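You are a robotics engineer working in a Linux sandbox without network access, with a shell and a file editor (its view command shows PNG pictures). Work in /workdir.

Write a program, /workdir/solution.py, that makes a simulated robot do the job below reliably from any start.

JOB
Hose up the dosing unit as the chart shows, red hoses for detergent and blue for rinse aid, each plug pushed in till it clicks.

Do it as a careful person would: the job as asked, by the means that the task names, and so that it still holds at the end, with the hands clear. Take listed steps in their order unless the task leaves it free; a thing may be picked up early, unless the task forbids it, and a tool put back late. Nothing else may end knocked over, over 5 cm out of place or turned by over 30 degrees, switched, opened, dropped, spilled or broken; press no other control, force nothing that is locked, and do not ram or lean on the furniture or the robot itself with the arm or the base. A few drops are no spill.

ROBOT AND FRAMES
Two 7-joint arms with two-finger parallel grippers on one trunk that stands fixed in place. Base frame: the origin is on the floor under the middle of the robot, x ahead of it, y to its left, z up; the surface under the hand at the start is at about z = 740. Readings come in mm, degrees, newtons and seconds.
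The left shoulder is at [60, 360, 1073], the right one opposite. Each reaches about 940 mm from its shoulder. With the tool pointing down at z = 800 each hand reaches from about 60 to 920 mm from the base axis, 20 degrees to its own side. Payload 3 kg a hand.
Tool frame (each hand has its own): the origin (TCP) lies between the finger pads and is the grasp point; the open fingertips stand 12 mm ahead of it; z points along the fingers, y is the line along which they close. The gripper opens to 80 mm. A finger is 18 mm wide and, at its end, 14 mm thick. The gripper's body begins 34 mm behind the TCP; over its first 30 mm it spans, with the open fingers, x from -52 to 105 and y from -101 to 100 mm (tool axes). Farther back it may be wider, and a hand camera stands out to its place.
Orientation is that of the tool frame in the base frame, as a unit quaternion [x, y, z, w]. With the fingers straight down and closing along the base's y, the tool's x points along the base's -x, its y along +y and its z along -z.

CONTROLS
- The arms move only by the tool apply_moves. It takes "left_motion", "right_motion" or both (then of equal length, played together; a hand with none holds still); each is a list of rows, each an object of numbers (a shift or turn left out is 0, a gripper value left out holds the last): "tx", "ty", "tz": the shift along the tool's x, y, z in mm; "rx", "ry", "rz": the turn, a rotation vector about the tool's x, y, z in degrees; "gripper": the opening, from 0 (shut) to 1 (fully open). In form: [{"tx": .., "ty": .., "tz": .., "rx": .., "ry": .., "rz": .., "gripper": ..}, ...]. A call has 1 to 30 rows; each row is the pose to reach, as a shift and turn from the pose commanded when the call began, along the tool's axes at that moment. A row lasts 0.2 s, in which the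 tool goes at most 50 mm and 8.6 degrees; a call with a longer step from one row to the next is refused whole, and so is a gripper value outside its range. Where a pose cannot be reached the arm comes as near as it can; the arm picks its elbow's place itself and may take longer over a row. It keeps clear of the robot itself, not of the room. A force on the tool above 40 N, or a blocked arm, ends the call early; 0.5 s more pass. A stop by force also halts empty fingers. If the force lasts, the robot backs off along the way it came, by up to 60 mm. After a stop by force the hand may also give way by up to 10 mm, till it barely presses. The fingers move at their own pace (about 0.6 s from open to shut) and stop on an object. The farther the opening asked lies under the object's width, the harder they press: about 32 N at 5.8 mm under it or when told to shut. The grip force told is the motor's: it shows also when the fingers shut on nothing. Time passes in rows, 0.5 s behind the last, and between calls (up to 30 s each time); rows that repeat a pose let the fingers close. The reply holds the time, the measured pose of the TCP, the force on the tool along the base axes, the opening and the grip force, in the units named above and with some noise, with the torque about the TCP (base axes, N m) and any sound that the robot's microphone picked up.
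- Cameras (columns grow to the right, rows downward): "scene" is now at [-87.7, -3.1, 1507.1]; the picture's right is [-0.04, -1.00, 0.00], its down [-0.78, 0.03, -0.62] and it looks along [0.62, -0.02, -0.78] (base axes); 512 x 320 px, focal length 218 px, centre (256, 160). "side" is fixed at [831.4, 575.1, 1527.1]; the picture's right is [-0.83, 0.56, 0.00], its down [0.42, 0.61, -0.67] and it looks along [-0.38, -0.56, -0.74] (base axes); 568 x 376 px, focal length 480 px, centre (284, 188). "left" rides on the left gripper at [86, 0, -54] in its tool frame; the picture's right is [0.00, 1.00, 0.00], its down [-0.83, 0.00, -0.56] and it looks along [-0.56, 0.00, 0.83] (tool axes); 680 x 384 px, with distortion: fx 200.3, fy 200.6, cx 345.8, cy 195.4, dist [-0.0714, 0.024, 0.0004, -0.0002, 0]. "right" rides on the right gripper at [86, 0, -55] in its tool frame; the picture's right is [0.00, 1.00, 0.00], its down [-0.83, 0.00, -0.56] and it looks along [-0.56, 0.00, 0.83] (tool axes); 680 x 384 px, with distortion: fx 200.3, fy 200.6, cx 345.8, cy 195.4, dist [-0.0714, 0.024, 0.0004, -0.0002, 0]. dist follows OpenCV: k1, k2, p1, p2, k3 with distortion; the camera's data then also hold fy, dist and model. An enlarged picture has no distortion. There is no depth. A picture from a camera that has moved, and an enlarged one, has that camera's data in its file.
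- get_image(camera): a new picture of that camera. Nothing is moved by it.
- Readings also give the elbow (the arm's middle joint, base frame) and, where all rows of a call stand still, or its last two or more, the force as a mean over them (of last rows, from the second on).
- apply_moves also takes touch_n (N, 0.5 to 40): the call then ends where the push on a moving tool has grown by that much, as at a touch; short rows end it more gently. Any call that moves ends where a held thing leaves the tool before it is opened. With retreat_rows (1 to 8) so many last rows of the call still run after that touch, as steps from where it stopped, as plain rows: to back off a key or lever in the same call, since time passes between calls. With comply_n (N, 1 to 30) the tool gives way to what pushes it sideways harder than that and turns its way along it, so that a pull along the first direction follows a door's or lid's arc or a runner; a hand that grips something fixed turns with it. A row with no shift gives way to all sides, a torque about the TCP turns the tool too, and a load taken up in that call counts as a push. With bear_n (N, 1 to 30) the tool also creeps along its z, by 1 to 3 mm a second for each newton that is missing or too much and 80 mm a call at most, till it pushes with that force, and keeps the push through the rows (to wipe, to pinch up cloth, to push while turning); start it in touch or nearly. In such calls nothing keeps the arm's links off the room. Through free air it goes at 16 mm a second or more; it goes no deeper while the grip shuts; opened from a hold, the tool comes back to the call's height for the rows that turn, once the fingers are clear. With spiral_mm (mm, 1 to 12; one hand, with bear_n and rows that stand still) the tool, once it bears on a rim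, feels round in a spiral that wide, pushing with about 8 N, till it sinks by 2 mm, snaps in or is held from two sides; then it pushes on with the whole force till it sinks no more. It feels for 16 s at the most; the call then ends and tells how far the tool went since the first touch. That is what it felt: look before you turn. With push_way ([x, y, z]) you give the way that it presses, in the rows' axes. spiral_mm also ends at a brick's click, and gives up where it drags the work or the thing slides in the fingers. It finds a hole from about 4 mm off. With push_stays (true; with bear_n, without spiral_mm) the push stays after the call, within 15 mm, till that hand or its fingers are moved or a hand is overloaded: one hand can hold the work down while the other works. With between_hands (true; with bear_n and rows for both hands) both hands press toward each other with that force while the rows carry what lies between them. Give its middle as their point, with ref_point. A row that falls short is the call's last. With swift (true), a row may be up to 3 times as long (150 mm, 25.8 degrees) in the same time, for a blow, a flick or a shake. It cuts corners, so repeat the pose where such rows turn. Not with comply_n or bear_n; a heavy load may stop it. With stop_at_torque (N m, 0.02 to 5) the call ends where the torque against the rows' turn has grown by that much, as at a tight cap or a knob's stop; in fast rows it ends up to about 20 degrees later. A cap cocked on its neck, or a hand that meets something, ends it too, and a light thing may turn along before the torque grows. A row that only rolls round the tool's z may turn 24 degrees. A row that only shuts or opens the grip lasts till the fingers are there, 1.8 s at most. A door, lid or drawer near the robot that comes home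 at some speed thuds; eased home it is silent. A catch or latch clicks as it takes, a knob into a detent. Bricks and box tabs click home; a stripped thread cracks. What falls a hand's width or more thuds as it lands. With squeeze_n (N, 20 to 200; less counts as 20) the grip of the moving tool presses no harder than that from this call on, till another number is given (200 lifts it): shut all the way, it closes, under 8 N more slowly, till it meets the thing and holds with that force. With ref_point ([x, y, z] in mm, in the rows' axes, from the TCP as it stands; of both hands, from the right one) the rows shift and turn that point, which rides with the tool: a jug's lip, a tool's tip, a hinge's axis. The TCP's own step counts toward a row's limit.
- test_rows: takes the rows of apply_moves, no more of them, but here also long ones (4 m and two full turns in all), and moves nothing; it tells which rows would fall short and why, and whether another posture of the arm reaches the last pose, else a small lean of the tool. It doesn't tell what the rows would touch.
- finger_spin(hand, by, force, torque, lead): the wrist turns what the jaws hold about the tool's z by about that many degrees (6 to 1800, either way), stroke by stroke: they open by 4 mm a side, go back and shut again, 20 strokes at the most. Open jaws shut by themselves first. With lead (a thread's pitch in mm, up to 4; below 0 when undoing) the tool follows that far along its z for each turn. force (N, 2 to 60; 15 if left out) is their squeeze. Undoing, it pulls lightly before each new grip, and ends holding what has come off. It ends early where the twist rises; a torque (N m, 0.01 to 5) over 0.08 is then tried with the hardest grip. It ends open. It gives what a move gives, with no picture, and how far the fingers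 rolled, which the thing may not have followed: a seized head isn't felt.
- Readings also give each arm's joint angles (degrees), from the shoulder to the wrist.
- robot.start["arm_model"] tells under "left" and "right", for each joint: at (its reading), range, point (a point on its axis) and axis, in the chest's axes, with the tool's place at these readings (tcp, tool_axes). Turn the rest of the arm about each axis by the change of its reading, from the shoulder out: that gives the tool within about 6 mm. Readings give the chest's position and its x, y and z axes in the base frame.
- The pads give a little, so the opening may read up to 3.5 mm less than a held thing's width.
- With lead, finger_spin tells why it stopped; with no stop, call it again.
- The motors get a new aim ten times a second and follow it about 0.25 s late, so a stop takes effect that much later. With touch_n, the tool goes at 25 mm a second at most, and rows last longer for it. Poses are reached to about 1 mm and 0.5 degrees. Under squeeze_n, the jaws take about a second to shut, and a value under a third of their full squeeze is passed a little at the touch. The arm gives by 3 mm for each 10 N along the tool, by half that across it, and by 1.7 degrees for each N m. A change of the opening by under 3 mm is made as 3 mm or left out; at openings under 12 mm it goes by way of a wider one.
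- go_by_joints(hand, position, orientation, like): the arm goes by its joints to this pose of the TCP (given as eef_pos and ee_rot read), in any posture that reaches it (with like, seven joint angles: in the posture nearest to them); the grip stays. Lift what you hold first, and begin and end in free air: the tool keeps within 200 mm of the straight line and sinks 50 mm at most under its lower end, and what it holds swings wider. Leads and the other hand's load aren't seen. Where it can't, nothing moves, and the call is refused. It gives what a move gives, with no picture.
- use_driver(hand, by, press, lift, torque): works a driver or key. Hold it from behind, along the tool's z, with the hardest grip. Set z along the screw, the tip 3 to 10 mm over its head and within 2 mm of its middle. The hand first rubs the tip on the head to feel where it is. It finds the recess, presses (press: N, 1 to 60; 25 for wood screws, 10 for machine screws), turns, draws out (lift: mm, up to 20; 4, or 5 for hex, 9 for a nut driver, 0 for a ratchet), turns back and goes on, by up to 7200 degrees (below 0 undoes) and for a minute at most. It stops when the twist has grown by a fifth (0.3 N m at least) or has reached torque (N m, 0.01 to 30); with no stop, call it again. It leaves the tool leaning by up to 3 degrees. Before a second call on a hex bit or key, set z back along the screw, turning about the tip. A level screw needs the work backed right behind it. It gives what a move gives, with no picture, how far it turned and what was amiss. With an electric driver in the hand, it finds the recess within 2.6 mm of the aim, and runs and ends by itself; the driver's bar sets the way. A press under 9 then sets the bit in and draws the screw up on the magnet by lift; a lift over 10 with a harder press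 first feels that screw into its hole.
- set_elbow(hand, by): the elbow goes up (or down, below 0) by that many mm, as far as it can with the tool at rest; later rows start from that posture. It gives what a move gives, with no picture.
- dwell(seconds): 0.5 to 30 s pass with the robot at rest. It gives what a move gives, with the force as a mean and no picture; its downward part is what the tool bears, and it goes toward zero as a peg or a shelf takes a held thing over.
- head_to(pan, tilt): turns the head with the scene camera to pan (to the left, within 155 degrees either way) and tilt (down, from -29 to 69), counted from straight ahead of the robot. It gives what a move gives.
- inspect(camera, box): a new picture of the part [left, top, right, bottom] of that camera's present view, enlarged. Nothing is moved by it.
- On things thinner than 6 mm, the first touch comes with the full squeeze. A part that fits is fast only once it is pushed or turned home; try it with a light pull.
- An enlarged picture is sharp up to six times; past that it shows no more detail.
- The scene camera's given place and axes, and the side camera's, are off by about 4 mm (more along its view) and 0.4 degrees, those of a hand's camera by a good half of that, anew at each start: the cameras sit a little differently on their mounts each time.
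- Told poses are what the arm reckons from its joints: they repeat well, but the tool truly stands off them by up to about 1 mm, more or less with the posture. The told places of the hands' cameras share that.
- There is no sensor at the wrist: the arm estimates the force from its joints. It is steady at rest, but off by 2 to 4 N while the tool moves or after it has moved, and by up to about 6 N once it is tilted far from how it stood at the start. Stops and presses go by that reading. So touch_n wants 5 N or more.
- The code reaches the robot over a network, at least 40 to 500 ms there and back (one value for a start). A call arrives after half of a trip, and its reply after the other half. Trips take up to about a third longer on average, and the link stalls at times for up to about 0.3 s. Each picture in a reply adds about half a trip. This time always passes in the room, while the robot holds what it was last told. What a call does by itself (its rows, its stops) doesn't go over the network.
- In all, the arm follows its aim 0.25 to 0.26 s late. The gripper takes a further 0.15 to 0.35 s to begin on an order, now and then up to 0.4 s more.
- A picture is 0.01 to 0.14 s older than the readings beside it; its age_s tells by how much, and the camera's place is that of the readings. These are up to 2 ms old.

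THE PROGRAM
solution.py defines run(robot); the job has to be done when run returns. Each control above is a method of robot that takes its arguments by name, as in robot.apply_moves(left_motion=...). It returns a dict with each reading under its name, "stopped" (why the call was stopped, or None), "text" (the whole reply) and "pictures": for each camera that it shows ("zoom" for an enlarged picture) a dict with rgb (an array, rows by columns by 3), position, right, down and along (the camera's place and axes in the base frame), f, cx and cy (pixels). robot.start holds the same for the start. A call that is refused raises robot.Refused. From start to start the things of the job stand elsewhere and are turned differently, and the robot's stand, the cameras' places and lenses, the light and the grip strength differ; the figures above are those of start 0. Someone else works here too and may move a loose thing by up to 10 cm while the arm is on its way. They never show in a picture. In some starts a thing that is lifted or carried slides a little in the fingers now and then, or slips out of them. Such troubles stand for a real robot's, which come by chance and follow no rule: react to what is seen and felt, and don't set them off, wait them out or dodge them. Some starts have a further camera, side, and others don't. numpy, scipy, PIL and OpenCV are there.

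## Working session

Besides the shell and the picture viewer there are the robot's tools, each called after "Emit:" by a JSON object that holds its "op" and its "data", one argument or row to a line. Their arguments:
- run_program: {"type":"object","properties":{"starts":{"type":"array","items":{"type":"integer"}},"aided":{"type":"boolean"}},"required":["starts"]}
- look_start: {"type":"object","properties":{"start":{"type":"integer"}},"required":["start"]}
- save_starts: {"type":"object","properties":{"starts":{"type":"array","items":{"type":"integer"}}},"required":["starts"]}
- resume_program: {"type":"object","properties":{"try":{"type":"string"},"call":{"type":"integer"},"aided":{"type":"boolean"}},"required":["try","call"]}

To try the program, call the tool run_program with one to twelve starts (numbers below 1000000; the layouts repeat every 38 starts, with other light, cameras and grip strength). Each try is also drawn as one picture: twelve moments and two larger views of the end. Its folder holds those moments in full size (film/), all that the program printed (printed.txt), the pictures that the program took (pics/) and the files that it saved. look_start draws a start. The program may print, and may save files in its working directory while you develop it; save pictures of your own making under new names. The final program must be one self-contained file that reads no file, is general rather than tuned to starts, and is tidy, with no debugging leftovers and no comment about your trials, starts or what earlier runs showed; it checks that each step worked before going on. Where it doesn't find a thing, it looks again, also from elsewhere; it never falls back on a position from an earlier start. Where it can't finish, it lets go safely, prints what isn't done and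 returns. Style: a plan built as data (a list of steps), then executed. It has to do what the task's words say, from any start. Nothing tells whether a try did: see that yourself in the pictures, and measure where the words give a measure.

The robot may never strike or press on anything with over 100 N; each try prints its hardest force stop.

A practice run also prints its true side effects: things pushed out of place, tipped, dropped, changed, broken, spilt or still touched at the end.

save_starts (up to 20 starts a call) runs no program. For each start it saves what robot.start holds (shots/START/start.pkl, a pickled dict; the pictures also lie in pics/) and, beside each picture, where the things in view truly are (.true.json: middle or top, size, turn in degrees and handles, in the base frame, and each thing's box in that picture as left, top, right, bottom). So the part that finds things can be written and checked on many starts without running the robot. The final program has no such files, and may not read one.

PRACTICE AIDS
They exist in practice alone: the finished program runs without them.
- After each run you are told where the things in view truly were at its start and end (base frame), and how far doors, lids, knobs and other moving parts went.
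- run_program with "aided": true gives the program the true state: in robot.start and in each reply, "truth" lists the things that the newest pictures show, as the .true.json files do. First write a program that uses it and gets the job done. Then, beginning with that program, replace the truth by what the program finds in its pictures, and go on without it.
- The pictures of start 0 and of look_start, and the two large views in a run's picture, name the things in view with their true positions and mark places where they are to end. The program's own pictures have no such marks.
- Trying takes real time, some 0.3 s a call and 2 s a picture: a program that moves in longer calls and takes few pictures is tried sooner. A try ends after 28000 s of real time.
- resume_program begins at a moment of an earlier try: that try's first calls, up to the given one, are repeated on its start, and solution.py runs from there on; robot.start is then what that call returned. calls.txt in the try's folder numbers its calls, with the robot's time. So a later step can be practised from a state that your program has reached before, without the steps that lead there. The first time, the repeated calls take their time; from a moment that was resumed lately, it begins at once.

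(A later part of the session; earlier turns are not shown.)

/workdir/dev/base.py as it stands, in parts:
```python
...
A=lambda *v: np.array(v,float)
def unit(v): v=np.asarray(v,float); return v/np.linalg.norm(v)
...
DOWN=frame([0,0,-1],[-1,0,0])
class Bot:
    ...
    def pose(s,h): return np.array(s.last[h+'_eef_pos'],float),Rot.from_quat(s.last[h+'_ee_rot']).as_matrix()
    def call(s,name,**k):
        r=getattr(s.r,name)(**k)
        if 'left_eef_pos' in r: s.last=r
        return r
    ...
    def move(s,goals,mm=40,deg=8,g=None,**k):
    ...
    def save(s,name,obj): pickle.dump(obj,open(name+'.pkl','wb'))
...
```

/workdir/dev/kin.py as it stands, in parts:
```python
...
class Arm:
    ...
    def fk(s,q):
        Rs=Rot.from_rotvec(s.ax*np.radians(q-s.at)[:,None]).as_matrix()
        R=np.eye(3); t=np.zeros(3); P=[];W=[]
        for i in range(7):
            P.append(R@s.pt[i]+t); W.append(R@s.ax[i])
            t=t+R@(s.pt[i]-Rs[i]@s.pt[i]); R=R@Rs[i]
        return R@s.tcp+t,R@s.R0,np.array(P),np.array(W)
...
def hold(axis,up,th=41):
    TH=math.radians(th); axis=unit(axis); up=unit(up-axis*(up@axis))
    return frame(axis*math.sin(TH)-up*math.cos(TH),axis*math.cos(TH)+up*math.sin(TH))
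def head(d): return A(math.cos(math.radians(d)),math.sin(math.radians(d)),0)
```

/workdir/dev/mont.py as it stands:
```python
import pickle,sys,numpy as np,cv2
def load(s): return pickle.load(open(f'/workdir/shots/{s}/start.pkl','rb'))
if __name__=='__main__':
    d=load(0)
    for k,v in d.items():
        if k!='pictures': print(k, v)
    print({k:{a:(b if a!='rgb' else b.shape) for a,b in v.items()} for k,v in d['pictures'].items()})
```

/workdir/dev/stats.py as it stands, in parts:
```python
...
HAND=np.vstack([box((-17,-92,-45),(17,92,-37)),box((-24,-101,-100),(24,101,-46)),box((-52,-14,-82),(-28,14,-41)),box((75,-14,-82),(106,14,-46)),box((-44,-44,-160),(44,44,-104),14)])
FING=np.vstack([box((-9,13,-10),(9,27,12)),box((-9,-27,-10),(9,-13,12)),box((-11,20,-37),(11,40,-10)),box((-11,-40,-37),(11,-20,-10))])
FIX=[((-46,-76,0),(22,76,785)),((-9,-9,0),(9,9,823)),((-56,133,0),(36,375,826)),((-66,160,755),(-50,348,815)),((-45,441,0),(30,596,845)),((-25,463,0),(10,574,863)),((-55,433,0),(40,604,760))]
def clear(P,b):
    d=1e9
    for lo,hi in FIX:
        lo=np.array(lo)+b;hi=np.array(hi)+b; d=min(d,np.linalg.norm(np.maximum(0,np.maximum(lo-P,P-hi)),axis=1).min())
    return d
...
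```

```bash
cd /workdir; cat > dev/scan.py <<'E'
import sys; sys.path.insert(0,'/workdir/dev')
from kin import *
import stats; from stats import HAND,FING,clear
stats.FIX[:]=[((-40,-75,0),(27,75,785)),((-9,-9,0),(9,9,811)),((-5,-5,0),(5,5,823)),((-58,134,0),(35,377,826)),((-65,163,755),(-50,348,815)),((-42,441,0),(25,596,845)),((-25,463,0),(10,574,863)),((-48,433,0),(35,604,760))]
np.set_printoptions(precision=0,suppress=True,linewidth=200)
st=load(0)
def allik(h,p,R):
    "self-motion by q7; returns rows of q5,q6,q7,q4, elbow, wrist"
    S=A(60,360 if h=='left' else -360,1073); a=Arm(st,h); out=[]
    for q7 in np.arange(-209,119,3.):
        q=a.at.copy(); q[6]=q7; t,B,P,W=a.fk(q)
        w=p+R@B.T@(P[5]-t); a6=R@B.T@W[5]
        d=np.linalg.norm(w-S); l1=math.hypot(316,82.5); l2=math.hypot(384,82.5)
        if d>l1+l2-3: continue
        aw=math.acos((l2*l2+d*d-l1*l1)/(2*l2*d)); cone=aw-math.atan2(82.5,384)
        u=(S-w)/d; e1=unit(u-a6*(u@a6)); e2=np.cross(a6,e1); c=math.cos(cone)/(u@e1)
        if abs(c)>1: continue
        for sg in (1,-1):
            a5=c*e1+sg*math.sqrt(1-c*c)*e2; n=unit(a5-u*(a5@u)); E=w+l2*(u*math.cos(aw)+n*math.sin(aw))
            a4=np.cross(u,n); a4*=np.sign(W[3]@np.cross(S-P[5],P[3]-P[5]))
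            def ang(x,y,ax): return math.degrees(math.atan2(np.cross(x,y)@ax,x@y))
            s5=np.sign(W[4]@(P[3]-P[5]))
            q5=(a.at[4]+ang(a4,a6,s5*a5)-ang(W[3],W[5],W[4])+180)%360-180
            q6=(a.at[5]+ang(s5*a5,R[:,2],a6)-ang(W[4],B[:,2],W[5])+100)%360-100
            ae=math.acos((l1*l1+l2*l2-d*d)/(2*l1*l2)); d0=np.linalg.norm(P[5]-S); ae0=math.acos((l1*l1+l2*l2-d0*d0)/(2*l1*l2))
            q4=a.at[3]+math.degrees(ae0-ae)
            m=min(164-abs(q5),q6+33,179-q6,q7+209,119-q7,174-q4,q4-6)
            out.append((m,q4,q5,q6,q7,*E,*w))
    return np.array(out).reshape(-1,11)
SOCK=dict(boiler=(0,50,785),tank=(0,-50,785),bout=(-10,165,826),bin=(-10,220,826),rout=(-10,288,826),rin=(-10,343,826),rcan=(-8,480,863),bcan=(-8,558,863))
if __name__=='__main__':
  th=float(sys.argv[1])
  for name in sys.argv[2:]:
    print('==',name)
    for psi in range(-60,91,10):
        R=hold(-Z,-head(psi),th); p0=np.array(SOCK[name])+A(0,0,17)-8*head(psi)
        cl=min(clear(HAND@R.T+p0,A(0,0,0)),clear((FING@R.T+p0)[(FING@R.T)[:,2]>-10],A(0,0,0))+3)
        line=f'psi {psi:4d} clear {cl:4.0f} |'
        if cl<1: continue
        for h in ('left','right'):
            for bx,by in [(558,-235),(558,-285),(608,-285),(658,-235),(658,-335)]:
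                o=allik(h,p0+A(bx,by,0),R)
                o=o[(o[:,7]>1180)&(o[:,6]>by-325+100)&(o[:,9]>by-325+100)]
                if len(o)==0 or o[:,0].max()<0: line+='      --     '; continue
                k=o[np.argmax(o[:,0])]; line+=f' {k[0]:2.0f}({k[2]:4.0f},{k[3]:3.0f})'
            line+=' |'
        print(line)
E
python3 dev/scan.py 42 boiler tank bout bin rout rin rcan bcan
```

```text
== boiler
psi   20 clear    3 | 19( -38, 61)      --           --           --           --      | 22( 142, 17) 22( 142, 17) 32( 132, 11) 43( 121, 11) 46( 117, 14) |
psi   30 clear    3 |      --           --           --           --           --      | 30( 134, 15) 34( 129,  5) 40( 114,  7) 49( 114, 16) 45(  95, 12) |
psi   40 clear    3 |      --           --           --           --           --      | 35( 112,  5) 32(  97,  4) 38( 102, 21) 48(  99, 20) 45(  75, 17) |
== tank
psi  -40 clear    3 |      --           --           --           --           --      | 27(   9, 15) 25( -16,  7) 33(  -7, 10) 37(  -1, 20) 41(   5,  9) |
psi  -30 clear    3 |      --           --           --           --           --      | 25( -21,  3) 23( -25, -5) 31( -19, -1) 41(  -5,  8) 32( -31, -1) |
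psi  -20 clear    3 |      --           --           --           --           --      | 24(  53, -9) 27( 117, -6) 25(  84, -8) 32( -32, -1) 27(  85, -6) |
psi  -10 clear    3 |      --           --           --           --           --      | 32( 130, -1) 23( 141,  5) 35( 129,  3) 26(  83, -7) 40( 122,  7) |
psi    0 clear    7 |      --           --           --           --           --      | 20( 144, 10) 18( 146, 17) 26( 138, 15) 41( 122,  8) 37( 127,  8) |
psi   10 clear   10 |      --           --           --           --           --      | 18( 146, 20) 21( 143, 19) 30( 134, 13) 38( 126,  8) 45( 119, 14) |
psi   20 clear   10 |      --           --           --           --           --      | 27( 137, 17) 33( 131,  3) 39( 116,  6) 46( 117, 14) 45( 101, 16) |
psi   30 clear   10 |      --           --           --           --           --      | 33( 116,  1) 29( 101,  8) 36( 102, 19) 45(  95, 12) 44(  73, 15) |
psi   40 clear   10 |      --           --           --           --           --      | 29( 102, 23) 28(  75, 14) 36(  79, 21) 45(  75, 17) 45(  79, 33) |
psi   50 clear   10 |      --           --           --           --           --      | 29(  82, 26) 29(  78, 33) 37(  74, 34) 46(  83, 36) 48(  83, 49) |
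psi   60 clear   10 |      --           --           --           --           --      | 31(  78, 40) 31(  69, 42) 40(  78, 50) 48(  65, 41) 52(  81, 60) |
psi   70 clear   10 |      --           --           --           --           --      | 34(  83, 58) 35(  68, 56) 45(  76, 62) 53(  85, 63) 57(  75, 69) |
psi   80 clear   10 |      --           --           --           --           --      | 38(  80, 68) 40(  86, 79) 49(  71, 71) 58(  78, 71) 62(  69, 77) |
psi   90 clear   10 |      --           --           --           --           --      | 43(  73, 76) 45(  74, 82) 55(  64, 78) 63(  71, 78) 68(  62, 84) |
== bout
psi  -40 clear    7 | 50(-111, 17) 52(-106, 19) 41(  74,  8) 44(  78, 11) 46( -57, 13) | 28(  10, 48) 31(  11, 41) 31(   5, 41) 28(  -3, 49) 37(   7, 36) |
psi  -30 clear   10 | 43(-119, 29) 43(-114, 30) 44( -71, 11) 45( -80, 12) 51( -64, 18) | 34(   8, 36) 34(  15, 30) 40(   9, 30) 37(   2, 37) 45(   9, 25) |
psi  -20 clear   10 | 38(  53,  5) 43( -43, 10) 46( -53, 13) 46( -66, 13) 55( -55, 23) | 37(  16, 25) 31(  21, 18) 38(  15, 18) 46(   4, 26) 42(  18, 14) |
psi  -10 clear   10 | 43(  23, 10) 49(  14, 16) 50( -17, 17) 48( -37, 15) 58( -11, 26) | 34(  20, 13) 29(  32,  7) 37(  30,  8) 48(  13, 15) 38(  38,  5) |
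psi    0 clear   10 | 50(  13, 20) 49(   6, 27) 49(  -2, 27) 55(  -2, 22) 46( -18, 37) | 33(  41,  4) 31(  70,  2) 35(  63,  2) 40( -40,  8) 36(  76,  3) |
psi   10 clear   10 | 43(   7, 31) 37(  -3, 38) 40(  -3, 39) 43(  -8, 33) 37( -24, 49) | 34(  82,  1) 35( 107,  3) 38( 100,  5) 37(  69,  4) 43( 107, 10) |
psi   20 clear   10 | 34(   4, 43) 31(   0, 50) 31(  -9, 51) 34( -12, 45) 28( -46, 63) | 38( 114,  7) 36( 127,  4) 42( 117, 10) 46(-110, 19) 46(-114, 14) |
psi   30 clear   10 | 25(  -1, 55) 22(  -8, 62) 22( -19, 63) 28( -10, 57)      --      | 39( 123,  6) 36( 128,  5) 42( 115,  9) 51( 111, 18) 45( 108, 16) |
psi   40 clear   10 | 19(  -1, 66) 16(  -8, 74) 16( -23, 76) 19( -24, 70)      --      | 39( 116,  6) 35( 114,  2) 40( 104, 12) 51( 109, 24) 44( 104, 26) |
psi   50 clear   10 | 13(   0, 78)  7( -24, 87)      --      13( -32, 83)      --      | 37( 102, 13) 32(  77,  0) 39(  76, 10) 51( 105, 32) 44(  73, 21) |
psi   60 clear   10 |  4( -11, 89)  1( -33, 99)      --           --           --      | 35(  73, 11) 32(  84, 23) 40(  78, 26) 52(  79, 29) 46(  68, 32) |
psi   70 clear   10 |      --           --           --           --           --      | 36(  76, 28) 33(  73, 32) 42(  76, 39) 54(  69, 37) 49(  80, 51) |
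psi   80 clear   10 |      --           --           --           --           --      | 39(  75, 42) 36(  71, 45) 45(  72, 50) 57(  82, 56) 53(  72, 59) |
psi   90 clear   10 |      --           --           --           --           --      | 42(  71, 53) 40(  67, 56) 49(  66, 60) 62(  71, 62) 58(  65, 68) |
== bin
psi  -40 clear    7 | 45( 114, 13) 50(-112, 17) 48( 102, 15) 50(  98, 17) 47(  78, 14) | 25(   8, 55) 28(  10, 49) 28(   4, 49) 25(  -6, 57) 31(  -0, 43) |
psi  -30 clear   10 | 45( 110, 12) 43(-120, 29) 49(-107, 21) 50(-101, 17) 46( -69, 13) | 31(   7, 44) 34(   8, 37) 37(   9, 37) 34(   1, 45) 40(   4, 32) |
psi  -20 clear   10 | 37(  80,  4) 37( -52,  4) 40( -64,  9) 46(-108, 26) 50( -60, 17) | 40(  10, 32) 37(  11, 25) 45(  10, 25) 43(   4, 33) 47(  10, 20) |
psi  -10 clear   10 | 38(  42,  5) 43( -26, 10) 45( -31, 12) 43( -51, 11) 52( -22, 19) | 41(  16, 21) 34(  21, 14) 42(  19, 14) 55(  10, 22) 43(  26, 10) |
psi    0 clear   10 | 42(  22, 14) 49(  12, 19) 53(   5, 20) 49( -19, 16) 52(  -4, 28) | 38(  28, 10) 34(  42,  5) 38(  36,  5) 46( -26, 13) 37(  51,  4) |
psi   10 clear   10 | 45(   8, 24) 43(   7, 31) 43(  -0, 31) 49(   1, 26) 40( -13, 40) | 36(  53,  3) 34(  79,  1) 35(  74,  2) 40( -51,  7) 40(-121, 31) |
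psi   20 clear   10 | 37(   7, 36) 34(   4, 42) 34(  -3, 43) 40(  -0, 37) 31( -21, 52) | 31(-123, 32) 39( 113,  8) 41( 105,  8) 46(-109, 24) 49(-113, 17) |
psi   30 clear   10 | 28(   2, 47) 25(  -2, 54) 28(  -1, 55) 31(  -5, 49) 25( -22, 64) | 43( 115, 11) 39( 122,  7) 45( 115, 14) 46(  98, 13) 48( 110, 17) |
psi   40 clear   10 | 22(   3, 59) 19(  -1, 66) 19( -10, 67) 22( -13, 61)      --      | 43(-115, 10) 39(-116,  6) 44( 109, 15) 52( 112, 25) 48( 103, 22) |
psi   80 clear    3 |      --           --           --           --           --      | 43(  68, 34) 39(  78, 43) 48(  79, 49) 61(  69, 46) 55(  78, 57) |
psi   90 clear    6 |      --           --           --           --           --      | 46(  81, 54) 43(  73, 54) 52(  72, 58) 65(  61, 55) 60(  69, 65) |
== rout
psi  -40 clear   10 | 40( 116,  7) 44(-114, 11) 50( 113, 20) 53( 109, 23) 42(  78,  9) | 19(  -2, 64) 22(   2, 57) 25(   3, 58) 22( -11, 67) 28(  -0, 52) |
psi  -30 clear   10 | 40( 120,  8) 44( 113, 12) 49(-112, 17) 49( 107, 16) 42( -79,  9) | 28(   5, 53) 31(   8, 46) 31(   2, 46) 28( -11, 54) 34(  -3, 40) |
psi  -20 clear   10 | 39( 109,  6) 34(-126, 37) 40(-120, 32) 48(-116, 25) 46( -75, 13) | 34(   3, 41) 37(   6, 34) 40(   5, 34) 37(  -4, 42) 46(   7, 29) |
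psi  -10 clear   10 | 35(  75,  2) 36(  47,  3) 38(  45,  5) 37(  60,  4) 46( -44, 14) | 43(   6, 29) 43(  13, 23) 49(   6, 23) 46(  -2, 31) 51(  11, 18) |
psi    0 clear   10 | 34(  36,  6) 40(  25, 11) 45(  18, 12) 42( -34,  9) 52(   8, 19) | 47(  11, 18) 40(  20, 12) 45(  19, 12) 53(  -4, 20) 43( -34, 10) |
psi   10 clear   10 | 36(  17, 15) 42(  12, 22) 49(  11, 22) 50(  10, 17) 46(  -2, 30) | 42(  30,  9) 37(  44,  4) 38( -43,  5) 46( -37, 13) 37( -57,  4) |
psi   20 clear   10 | 39(  12, 27) 40(  11, 34) 40(   5, 33) 46(   6, 28) 37(  -5, 41) | 36(  57,  3) 38(  88,  5) 40(-120, 32) 46( -76, 14) 48(-116, 26) |
psi   30 clear   10 | 34(  10, 39) 31(   8, 45) 31(   1, 45) 37(   4, 40) 28( -11, 54) | 43(-121, 29) 43( 111, 10) 49(-111, 18) 43( -79, 10) 51( 109, 18) |
psi   40 clear    7 | 25(   5, 50) 22(   2, 57) 25(   3, 57) 28(  -1, 51) 22( -11, 66) | 49(-112, 16) 44(-114, 12) 50( 111, 18) 42( -76,  9) 53( 106, 21) |
== rin
psi  -60 clear    8 | 32(  74, 15) 37(  77, 12) 44(  75, 20) 49(  77, 31) 57(  85, 29) |  1( -29, 97)  4( -12, 88)  7( -13, 90)      --      10( -18, 85) |
psi  -50 clear    9 | 33( 101, 16) 38(  99,  9) 44( 102, 23) 48(  71, 15) 56( 106, 30) | 10(  -9, 84) 13(  -1, 76) 13( -12, 78)      --      16( -15, 72) |
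psi  -40 clear    2 | 36(-115,  3) 40(-116,  7) 45( 107, 13) 49( 100, 18) 55( 107, 22) | 16(  -8, 72) 19(  -2, 65) 19( -11, 66) 16( -54, 79) 25(  -4, 60) |
psi  -20 clear    7 | 37( 124,  4) 39( 111,  8) 41( 104,  8) 49(-113, 18) 46(-109, 25) | 31(  -1, 48) 34(   3, 41) 34(  -4, 42) 31( -21, 51) 40(  -1, 36) |
psi  -10 clear   10 | 35( 102,  2) 35(  78,  2) 36(  72,  3) 40(-121, 32) 41( -51,  8) | 40(   4, 36) 43(   6, 30) 46(   6, 30) 40( -14, 39) 52(   6, 25) |
psi    0 clear   10 | 31(  59,  1) 34(  39,  5) 39(  37,  6) 37(  48,  4) 46( -26, 14) | 49(   5, 25) 48(  11, 19) 52(  10, 19) 52(  -5, 27) 48( -19, 15) |
psi   10 clear   10 | 30(  29,  9) 35(  22, 15) 43(  15, 15) 44(  22, 11) 52(   4, 23) | 47( -14, 14) 42( -27,  9) 44( -31, 11) 52( -29, 19) 43( -51, 10) |
psi   20 clear   10 | 32(  17, 20) 38(  12, 26) 46(  11, 26) 48(  11, 21) 40(  -2, 34) | 41( -43,  8) 37(  59,  4) 40( -63,  8) 49( -71, 19) 46(-109, 26) |
psi   30 clear   10 | 36(  16, 32) 34(   9, 38) 37(   9, 38) 40(   5, 33) 31(  -7, 46) | 43(-116, 30) 43(-120, 29) 49(-108, 21) 45( -69, 12) 49(-100, 16) |
psi   40 clear    7 | 31(  12, 43) 28(  11, 50) 28(   5, 50) 31(   1, 44) 25(  -5, 58) | 52(-108, 19) 50(-112, 17) 46(  99, 13) 44(  69, 11) 54( 105, 21) |
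== rcan
psi  -60 clear    5 | 25(  77, 41) 26(  77, 34) 35(  79, 40) 44(  85, 53) 46(  69, 34) |      --           --           --           --           --      |
psi  -50 clear   10 | 23(  80, 27) 25(  78, 18) 33(  71, 20) 41(  74, 33) 44(  82, 28) |      --           --           --           --           --      |
psi  -40 clear   10 | 22( -76,  7) 26( -81,  1) 33(  75,  7) 39(  86, 26) 44(  83, 16) |      --      13( -57, 92)      --           --           --      |
psi  -30 clear   10 | 26( -98, -6) 30( 112, -3) 35( -93,  2) 39(  80,  9) 44(  97, 14) |      --      22( -16, 76) 22( -49, 80)      --      25( -41, 73) |
psi  -20 clear   10 | 30( 129, -3) 31( 127, -2) 36( 108,  3) 40(  96,  8) 45( 101, 13) | 25( -41, 74) 28( -15, 63) 31( -16, 64)      --      34( -18, 58) |
psi  -10 clear   10 | 30( 134, -3) 30( 118, -2) 36( 104,  3) 40(-105, 12) 43(-115, 29) | 34( -17, 59) 37(  -6, 51) 40(  -6, 51)      --      43( -10, 46) |
psi    0 clear   10 | 28( 114, -5) 27(  87, -2) 34(  82,  2) 40(  94,  9) 41(  66,  8) | 43(  -9, 46) 46(  -2, 39) 49(  -3, 40)      --      55(   0, 34) |
psi   10 clear   10 | 23(  83,  4) 24(  68,  8) 32(  62,  8) 38(  68,  7) 42(  41, 12) | 55(   1, 35) 61(  11, 28) 61(   3, 29) 55( -33, 40) 58( -20, 25) |
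psi   20 clear   10 | 21(  57, 10) 24(  44, 14) 31(  38, 14) 37(  43, 11) 44(  27, 21) | 58( -12, 25) 53( -27, 20) 55( -34, 22) 64( -40, 32) 55( -65, 25) |
psi   30 clear   10 | 22( -39, 19) 25(  26, 24) 34(  26, 24) 39(  30, 20) 47(  18, 31) | 55( -52, 22) 52( -65, 20) 58( -85, 28) 59( -48, 26) 55( -76, 22) |
psi   40 clear   10 | 25(  23, 28) 29(  19, 35) 37(  20, 36) 42(  21, 31) 40(  10, 42) | 54( -73, 21) 50( -75, 17) 51( -69, 18) 53( -33, 20) 49(  65, 16) |
psi   50 clear   10 | 29(  21, 40) 34(  16, 46) 37(  18, 47) 40(  13, 42) 31(   6, 54) | 49( -62, 16) 47(  72, 14) 52(  75, 19) 52(  25, 19) 54(  75, 21) |
psi   60 clear    6 | 31(  17, 51) 28(  17, 58) 28(  13, 58) 31(   9, 53) 25(   8, 65) | 57(  85, 24) 50(  72, 17) 53(  65, 20) 58(  49, 25) 62(  81, 29) |
psi   70 clear    6 | 25(  18, 62) 22(  18, 68) 22(  14, 69) 25(  11, 65) 16(   1, 76) | 57(  66, 24) 56(  68, 23) 60(  63, 27) 66(  56, 33) 67(  70, 34) |
psi   80 clear    6 | 19(  19, 72) 13(  12, 78) 13(   8, 79) 16(   4, 75) 10(   3, 87) | 68(  75, 35) 65(  67, 32) 69(  62, 36) 71(  29, 39) 74(  59, 41) |
psi   90 clear    6 | 10(  13, 81)  7(  14, 87)  7(  10, 89) 10(   6, 86)  4(   6, 98) | 74(  62, 41) 70(  61, 41) 80(  82, 52)      --      83(  57, 51) |
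== bcan
psi  -60 clear   10 | 26(  69, 49) 25(  69, 41) 34(  69, 44) 44(  74, 55) 43(  72, 43) |      --           --           --           --           --      |
psi  -50 clear   10 | 23(  75, 37) 22(  73, 27) 31(  76, 33) 40(  67, 39) 41(  83, 36) |      --           --           --           --           --      |
psi  -40 clear   10 | 21(  76, 22) 22(  84, 17) 30(  79, 20) 38(  75, 29) 40(  76, 18) |      --           --           --           --           --      |
psi  -30 clear   10 | 21(  79,  5) 23( -83, -6) 30( -87,  9) 37(  85, 21) 40( 104, 24) |      --           --           --           --           --      |
psi  -20 clear   10 | 26( 110, -7) 29(-126, -4) 33( 102, -0) 38( -87,  9) 41(-100, 11) |      --           --           --           --           --      |
psi  -10 clear   10 | 28( 135, -3) 29( 134, -2) 34( 114,  2) 39(-101,  7) 41( 104, 12) |      --      31( -44, 66)      --           --           --      |
psi    0 clear   10 | 28( 136, -2) 28( 125, -4) 33( 106,  2) 39( 104,  9) 39(-117, 32) |      --      40( -22, 52) 40( -60, 57)      --      46( -32, 48) |
psi   10 clear   10 | 27( 116, -6) 23(  80, -7) 30(  79,  1) 37(-117, 32) 39(  66,  9) | 46( -43, 50) 52(  -6, 39) 52( -23, 42)      --      58( -16, 36) |
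psi   20 clear   10 | 21(  84,  5) 21(  63,  6) 29(  58,  8) 37(  67,  8) 38(  38, 13) | 55( -37, 39) 62(  -1, 29) 64( -16, 31)      --      62( -37, 29) |
psi   30 clear   10 | 19(  55, 10) 21(  43, 15) 29(  38, 16) 36(  39, 13) 40(  23, 22) | 64( -46, 31) 58( -58, 27) 61( -55, 28)      --      58( -58, 25) |
psi   40 clear   10 | 20( -37, 19) 23(  30, 25) 31(  25, 26) 37(  24, 22) 44(  18, 33) | 59( -55, 26) 55( -67, 22) 56( -57, 23)      --      52( -43, 19) |
psi   50 clear   10 | 23(  26, 30) 26(  23, 36) 35(  19, 37) 41(  20, 33) 37(  10, 44) | 52( -30, 19) 50( -55, 17) 51(  35, 18)      --      52(  42, 19) |
psi   60 clear    5 | 27(  23, 41) 31(  19, 48) 34(  15, 48) 37(  11, 44) 31(  12, 56) | 53(  35, 20) 53(  65, 20) 56(  54, 23)      --      58(  57, 25) |
```

```bash
cd /workdir; sed -i 's/cone=aw-math.atan2/cone=aw+math.atan2/' dev/scan.py; python3 - <<'E'
import sys; sys.path.insert(0,'dev')
from scan import *
o=allik('right',A(550,-185,802),hold(-Z,-head(25))); print(o[(o[:,0]>0)&(o[:,7]>1150)][::3])
E
python3 dev/scan.py 42 boiler tank bout bin rout rin rcan bcan | cut -c1-160 | grep -v -e 'psi   [789]0'
```

```text
[[   0.  136.  164.   31. -155.  217. -217. 1321.  440. -195.  998.]
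 [   3.  137.  161.   33. -146.  199. -183. 1310.  431. -186.  993.]
 [   5.  137.  159.   35. -137.  178. -150. 1293.  421. -179.  986.]
 [   7.  138.  157.   38. -128.  155. -118. 1271.  411. -173.  979.]
 [   8.  139.  156.   41. -119.  129.  -89. 1242.  401. -169.  970.]
 [   8.  140.  156.   45. -110.  103.  -65. 1206.  391. -168.  961.]
 [   8.  141.  156.   48. -101.   75.  -47. 1163.  382. -168.  950.]
 [   4.  137. -160.   34.  100.  272. -582. 1185.  454. -325.  949.]
 [   2.  136. -162.   32.  109.  280. -555. 1216.  461. -319.  959.]]
== boiler
psi   20 clear    3 |  7( -38, 40)      --           --           --           --      |  8( 156, 41)  9( 155, 47) 13( 151, 43) 17( 147, 36) 20( 144, 39) |
psi   30 clear    3 |      --           --           --           --           --      | 13( 151, 45) 17( 147, 45) 21( 143, 40) 23( 141, 36) 31( 133, 32) |
psi   40 clear    3 |      --           --           --           --           --      | 23( 141, 41) 28( 136, 41) 33( 131, 34) 34( 130, 29) 46( 118, 20) |
== tank
psi  -40 clear    3 |      --           --           --           --           --      | 25(  68, -8) 34(-117,  1) 27(-110, -6) 29(  10, -4) 29(-116, -4) |
psi  -30 clear    3 |      --           --           --           --           --      | 37(-127,  6) 31(-133, 16) 32(-132, 10) 29(-117, -4) 27(-135, 10) |
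psi  -20 clear    3 |      --           --           --           --           --      | 26(-138, 22) 20(-144, 28) 21(-143, 22) 27(-136, 10) 16(-148, 18) |
psi  -10 clear    3 |      --           --           --           --           --      | 15(-149, 30)  9(-155, 33)  9(-155, 26) 15(-149, 18) 11( 153, 26) |
psi    0 clear    7 |      --           --           --           --           --      |  4(-160, 32)  5( 159, 38)  9( 155, 35) 11( 153, 26) 14( 150, 38) |
psi   10 clear   10 |      --           --           --           --           --      |  7( 157, 44)  9( 155, 47) 13( 151, 45) 15( 149, 37) 20( 144, 39) |
psi   20 clear   10 |      --           --           --           --           --      | 12( 152, 46) 17( 147, 46) 21( 143, 42) 20( 144, 39) 30( 134, 35) |
psi   30 clear   10 |      --           --           --           --           --      | 22( 142, 44) 29( 135, 41) 33( 131, 37) 31( 133, 32) 45( 119, 22) |
psi   40 clear   10 |      --           --           --           --           --      | 35( 129, 32) 37( 121, 22) 45( 116, 18) 46( 118, 20) 53(  99, 20) |
psi   50 clear   10 |      --           --           --           --           --      | 38( 112, 24) 37( 101, 21) 45(  98, 26) 54( 101, 27) 53(  78, 22) |
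psi   60 clear   10 |      --           --           --           --           --      | 38(  96, 30) 37(  84, 28) 46(  82, 32) 54(  80, 26) 56(  79, 43) |
== bout
psi  -40 clear    7 | 24(-140, 35) 28( 136, 24) 33( 131, 21) 34( 130, 20) 35( 111,  2) | 34(  15, 24) 40(  24, 19) 40(  16, 18) 31(   3, 25) 46(  17, 13) |
psi  -30 clear   10 | 25( 139, 19) 30( 134, 10) 35( 129,  9) 34( 130, 14) 25(-116, 25) | 42(  26, 14) 36(  37,  8) 40(  29,  7) 43(  10, 13) 35(  32,  2) |
psi  -20 clear   10 | 30( 134,  7) 31( 124, -2) 27( 118, -6) 34( 125,  1) 29( -50, -4) | 36(  41,  3) 32(  72, -1) 31(  63, -2) 36(  25,  3) 28(  85, -5) |
psi  -10 clear   10 | 28( 112, -5) 28(  59, -5) 27(  40, -6) 24(  74, -9) 36( -32,  3) | 29(  95, -4) 33( 126,  0) 32( 123, -1) 27(  68, -6) 32( 132,  3) |
psi    0 clear   10 | 31(  43, -2) 36(  15,  3) 36( -16,  3) 32( -26, -1) 31( -30, 14) | 30(-133,  5) 24(-140, 12) 24(-140, 10) 33( 127,  0) 23( 141, 14) |
psi   10 clear   10 | 41(  16,  8) 40(   3, 14) 37(  -6, 14) 42(  -4,  9) 22( -36, 28) | 20( 144, 15) 16( 148, 22) 19( 145, 20) 27( 137, 13) 22(-141, 44) |
psi   20 clear   10 | 37(   7, 19) 31(   0, 26) 28(  -9, 26) 31( -10, 21) 10( -55, 48) | 17( 147, 26) 15( 149, 33) 19( 145, 33) 25( 139, 25) 22( 142, 37) |
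psi   30 clear   10 | 28(   4, 31) 22(  -4, 38) 19( -14, 39) 22( -15, 33)      --      | 18( 146, 38) 17( 147, 43) 21( 143, 41) 25( 139, 33) 26( 138, 36) |
psi   40 clear   10 | 19(  -0, 42) 13(  -9, 50) 10( -20, 53) 13( -21, 47)      --      | 21( 143, 42) 22( 142, 42) 27( 137, 37) 31( 133, 31) 36( 128, 30) |
psi   50 clear   10 | 13(   0, 54)  4( -14, 63)      --       1( -36, 64)      --      | 29( 135, 38) 32( 132, 36) 39( 125, 31) 43( 121, 22) 52( 112, 22) |
psi   60 clear   10 |  4(  -5, 65)      --           --           --           --      | 41( 123, 29) 43( 120, 14) 49( 108, 18) 58( 106, 26) 53(  98, 30) |
== bin
psi  -40 clear    7 | 22( 142, 37) 24(-140, 34) 28( 136, 30) 31( 133, 26) 39( 125, 15) | 28(   9, 31) 34(  15, 25) 34(  11, 25) 25(  -3, 32) 37(   9, 19) |
psi  -30 clear   10 | 22(-141, 44) 24( 140, 19) 28( 136, 18) 29( 135, 24) 38( 122,  5) | 40(  17, 20) 42(  22, 14) 46(  18, 14) 34(   0, 20) 41(  18,  8) |
psi  -20 clear   10 | 23( 141, 15) 28( 136,  7) 33( 131,  6) 32( 132, 12) 19(-123, 39) | 42(  26,  9) 37(  42,  4) 36(  33,  3) 42(   6,  9) 31(  46, -2) |
psi  -10 clear   10 | 32( 132,  3) 29( 115, -4) 27( 108, -6) 31( 124, -2) 28( -38, -5) | 32(  50, -1) 25(  86, -8) 27(  79, -6) 31(  27, -2) 29( 112, -4) |
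psi    0 clear   10 | 24(  85, -9) 30(  46, -3) 30(  35, -3) 26(  58, -7) 37( -17,  4) | 30( 115, -3) 30(-132,  4) 32( 132,  2) 25(  95, -8) 28( 136,  7) |
psi   10 clear   10 | 35(  35,  2) 40(  16,  7) 40(   8,  7) 35(  15,  2) 34( -15, 16) | 26( 138,  7) 20( 144, 14) 23( 141, 13) 34( 130,  4) 23( 141, 18) |
psi   20 clear   10 | 45(  16, 12) 37(   7, 18) 37(   2, 18) 40(  -0, 13) 25( -19, 28) | 21( 143, 19) 18( 146, 26) 22(-141, 46) 28( 136, 16) 23(-141, 36) |
psi   30 clear   10 | 34(  10, 24) 28(   4, 30) 25(  -5, 30) 31(  -2, 25) 16( -25, 42) | 19( 145, 30) 18( 146, 37) 21( 143, 38) 27(-137, 29) 25( 139, 34) |
psi   40 clear   10 | 25(   6, 35) 19(  -1, 42) 19(  -5, 42) 22(  -6, 37)      --      | 21( 143, 41) 21( 143, 41) 25( 139, 36) 31( 133, 27) 33( 131, 30) |
== rout
psi  -40 clear   10 | 21( 143, 41) 21( 143, 39) 25( 139, 34) 31( 133, 31) 33( 131, 23) | 22(   4, 40) 28(  10, 34) 25(   2, 34) 16( -15, 43) 28(  -0, 28) |
psi  -30 clear   10 | 19(-145, 41) 22(-142, 43) 24(-140, 37) 26( 138, 32) 32( 132, 19) | 31(   7, 28) 37(  14, 22) 34(   5, 22) 25( -10, 30) 40(   7, 16) |
psi  -20 clear   10 | 19(-143, 53) 21( 143, 17) 25( 139, 17) 26( 138, 22) 36( 128,  6) | 40(  10, 17) 44(  20, 11) 43(  11, 10) 34(  -7, 18) 38(  16,  5) |
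psi  -10 clear   10 | 21(-142, 13) 29( 135,  6) 31( 133,  5) 28( 136,  9) 26( 107, -7) | 38(  19,  5) 34(  41,  1) 33(  33,  0) 40(  -9,  7) 29(  52, -4) |
psi    0 clear   10 | 32( 132,  1) 30( 106, -3) 28( 100, -5) 30( 123, -3) 29( -30, -4) | 30(  56, -3) 28( 102, -5) 27(  94, -6) 30( -30, -3) 30( 120, -3) |
psi   10 clear   10 | 28(  77, -5) 33(  45,  0) 32(  36, -1) 28(  54, -5) 39(  -9,  6) | 31( 122, -2) 29( 135,  5) 32( 132,  4) 24( 102, -9) 29( 135,  8) |
psi   20 clear   10 | 37(  35,  4) 43(  23, 10) 43(  15, 10) 37(  19,  4) 34(  -7, 17) | 27( 137,  9) 21( 143, 16) 25( 139, 16) 37( 127,  5) 26( 138, 21) |
psi   30 clear   10 | 44(  23, 16) 37(  13, 21) 34(   5, 21) 40(   7, 16) 25( -10, 29) | 24( 140, 22) 22(-142, 43) 25(-139, 37) 33( 131, 18) 26( 138, 33) |
psi   40 clear    7 | 34(  16, 27) 28(  10, 33) 25(   2, 33) 31(   4, 27) 16( -15, 42) | 23(-141, 34) 21( 143, 39) 25( 139, 33) 33( 131, 24) 31( 133, 30) |
== rin
psi  -60 clear    8 | 43( 121, 16) 40( 124, 28) 49( 115, 19) 56( 106, 32) 55( 108, 22) |      --       4(  -5, 63)  1( -16, 66)      --       4( -18, 61) |
psi  -50 clear    9 | 32( 132, 38) 28( 136, 39) 34( 130, 30) 46( 118, 19) 41( 123, 20) |  7(  -9, 60) 13(  -0, 52) 10( -10, 54)      --      13( -12, 48) |
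psi  -40 clear    2 | 22( 142, 42) 21( 143, 42) 25( 139, 37) 32( 132, 31) 31( 133, 28) | 16(  -4, 48) 22(   4, 41) 19(  -5, 41)  4( -42, 59) 22(  -7, 36) |
psi  -20 clear    7 | 18(-146, 47) 19(-143, 52) 21( 143, 24) 24(-140, 37) 29( 135, 15) | 31(  -0, 24) 40(  10, 18) 37(   2, 17) 25( -19, 27) 43(   4, 12) |
psi  -10 clear   10 | 16( 148, 20) 21(-143, 14) 23( 141, 12) 25( 139, 18) 35( 129,  3) | 43(   6, 12) 39(  19,  6) 39(  11,  6) 34( -15, 15) 34( -18,  1) |
psi    0 clear   10 | 26(-138, 11) 32( 132,  2) 34( 129,  1) 29( 135,  5) 24(  82, -9) | 34(  21,  1) 30(  53, -3) 29(  41, -4) 37( -22,  4) 26(  67, -7) |
psi   10 clear   10 | 32( 121, -1) 29(  83, -4) 28(  74, -5) 28( 106, -5) 32(  24, -1) | 27(  70, -6) 30( 119, -3) 27( 114, -6) 28( -42, -5) 33( 125,  0) |
psi   20 clear   10 | 33(  63, -0) 37(  38,  4) 36(  30,  3) 32(  39, -1) 43(   7, 10) | 33( 128, -0) 27( 137,  8) 31( 133,  7) 21(-135,-12) 31( 133, 13) |
psi   30 clear   10 | 37(  31,  9) 43(  22, 15) 43(  14, 14) 42(  15,  9) 34(   1, 21) | 29( 135, 13) 24( 140, 21) 27( 137, 19) 40( 123,  7) 29( 135, 25) |
psi   40 clear    7 | 40(  21, 20) 34(  16, 26) 34(  12, 26) 37(   9, 20) 25(  -3, 33) | 27( 137, 24) 24(-140, 34) 28( 136, 29) 38( 126, 16) 31( 133, 27) |
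== rcan
psi  -60 clear    5 | 31(  80,  8) 36( -95,  4) 42(  97, 32) 49(  82, 29) 53(  92, 24) |      --           --           --           --           --      |
psi  -50 clear   10 | 36(-116,  4) 38( 125,  9) 44( 112, 11) 48( 100, 29) 53( 110, 22) |      --           --           --           --           --      |
psi  -40 clear   10 | 33( 130, 17) 32( 132, 28) 38( 126, 31) 49( 114, 17) 40( 124, 26) |      --       4( -33, 69)      --           --           --      |
psi  -30 clear   10 | 28( 136, 36) 25( 139, 43) 29( 135, 38) 36( 128, 33) 31( 133, 32) |      --      19( -12, 52) 10( -40, 60)      --      19( -24, 49) |
psi  -20 clear   10 | 22( 142, 45) 21( 143, 44) 24( 140, 42) 29( 135, 36) 28( 136, 36) | 16( -31, 51) 28(  -6, 39) 25( -17, 41)      --      28( -18, 34) |
psi  -10 clear   10 | 21(-143, 46) 22(-142, 53) 25(-139, 47) 26(-138, 38) 30( 134, 26) | 28( -17, 35) 37(  -3, 26) 34( -13, 28)      --      40(  -9, 21) |
psi    0 clear   10 | 22(-141, 59) 25( 139, 22) 28( 136, 22) 28( 136, 26) 37( 127, 14) | 40(  -9, 22) 48(   7, 15) 48(  -1, 15)      --      43( -12, 10) |
psi   10 clear   10 | 27( 137, 17) 35( 129, 12) 37( 127, 11) 34( 130, 15) 39( 108,  6) | 44( -12, 11) 38(  25,  5) 39( -26,  6) 34( -47, 22) 35( -36,  2) |
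psi   20 clear   10 | 37( 126,  6) 37( 106,  4) 36( 101,  3) 38( 112,  5) 36(  69,  3) | 36( -36,  3) 33(  63, -0) 32(  47, -1) 43( -45, 10) 31(  68, -2) |
psi   30 clear   10 | 30(  86, -3) 32(  68,  7) 39(  64,  6) 37(  76,  4) 43(  39, 10) | 31(  65, -2) 35( 101,  2) 28(  82, -5) 40( -64,  7) 38( 102,  5) |
psi   40 clear   10 | 29(  56,  9) 32(  42, 14) 39(  38, 14) 42(  41,  9) 52(  23, 19) | 39( 101,  6) 46( 118, 14) 45( 111, 12) 34( -61,  1) 50( 114, 18) |
psi   50 clear   10 | 31(  39, 19) 35(  32, 25) 43(  24, 24) 47(  25, 19) 40(  17, 31) | 49( 113, 16) 43( 121, 14) 49( 115, 19) 31(  52, -2) 51( 113, 22) |
psi   60 clear    6 | 35(  28, 29) 37(  24, 35) 37(  21, 35) 40(  19, 30) 28(   9, 41) | 52( 112, 20) 48( 116, 17) 54( 110, 23) 47(  81, 14) 58( 106, 26) |
== bcan
psi  -60 clear   10 | 31(  81, 33) 31(  81, 19) 40(  88, 37) 49(  76, 36) 49(  84, 27) |      --           --           --           --           --      |
psi  -50 clear   10 | 29( -82,  3) 34(-106,  2) 39(  97, 17) 46(  78, 18) 49(  98, 18) |      --           --           --           --           --      |
psi  -40 clear   10 | 35(-123,  3) 34( 130, 11) 42( 121,  9) 47( 101, 17) 47( 117, 23) |      --           --           --           --           --      |
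psi  -30 clear   10 | 31( 133, 19) 29( 135, 30) 35( 129, 38) 45( 119, 26) 35( 129, 33) |      --           --           --           --           --      |
psi  -20 clear   10 | 26( 138, 36) 23( 141, 44) 26( 138, 42) 33( 131, 34) 28( 136, 38) |      --           --           --           --           --      |
psi  -10 clear   10 | 21( 143, 46) 20( 144, 44) 23( 141, 43) 27( 137, 38) 27(-137, 39) |      --      22( -31, 43)      --           --           --      |
psi    0 clear   10 | 20(-144, 47) 22(-142, 54) 24(-140, 52) 26(-138, 41) 30( 134, 24) |      --      34( -19, 28) 22( -55, 39)      --      31( -38, 27) |
psi   10 clear   10 | 21( 143, 27) 25( 139, 21) 28( 136, 21) 29( 135, 24) 38( 126, 13) |      --      46( -12, 15) 37( -33, 20)      --      46( -24, 13) |
psi   20 clear   10 | 27( 137, 17) 34( 129, 12) 39( 125, 11) 37( 127, 14) 37( 105,  4) | 40( -36, 16) 40( -33,  7) 43( -36, 10)      --      40( -48,  7) |
psi   30 clear   10 | 36( 128,  4) 34( 105,  3) 34(  97,  1) 38( 107,  5) 37(  64,  4) | 41( -46,  8) 34( -53,  1) 38( -56,  5)      --      37( -71,  6) |
psi   40 clear   10 | 30(  89,  5) 29(  68,  8) 36(  60,  7) 38(  69,  5) 44(  36, 11) | 40( -72,  8) 32(  79, -1) 40( -81,  7)      --      37( -81,  4) |
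psi   50 clear   10 | 27(  54, 10) 29(  45, 16) 37(  37, 15) 43(  41, 12) 49(  23, 21) | 35( -69,  2) 44( 104, 11) 35( -76,  2)      --      37(  81,  4) |
psi   60 clear    5 | 29(  37, 20) 32(  30, 25) 41(  27, 26) 46(  24, 21) 37(  16, 32) | 37(  73,  4) 53( 111, 23) 41(  81,  8)      --      56(  98, 23) |
```

```bash
cd /workdir; cat dev/base.py > solution.py; cat >> solution.py <<'E'
def E(yaw,tilt): return Rot.from_euler('z',yaw,degrees=True).as_matrix()@Rot.from_euler('y',tilt,degrees=True).as_matrix()@DOWN
def run(robot):
    b=Bot(robot); out={'start':{k:v for k,v in robot.start.items() if k!='pictures'}}
    def shot(h,n,box=None):
        r=b.call('get_image',camera=h) if box is None else b.call('inspect',camera=h,box=box)
        p=list(r['pictures'].values())[0]; out[n]=dict(p,tool=b.pose(h),truth=r['truth'],hand=h)
    bl=[t for t in robot.start['truth'] if t['name']=='blanking plug'][0]['centre']; bx,by=bl[:2]; out['blank']=bl
    r=b.move({'left':(A(bx-95,170,1060),E(0,15)),'right':(A(bx-95,-200,1060),E(0,15))}); print(r['text'])
    for h in ('left','right'): shot(h,h+'A',[176,55,516,247])
    r=b.move({'left':(A(bx-120,by+440,1010),E(-70,5)),'right':(A(bx-120,by+90,1000),E(70,5))}); print(r['text'])
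    for h in ('left','right'): shot(h,h+'B')
    b.save('data',out)
E
```

```text
(no output)
```

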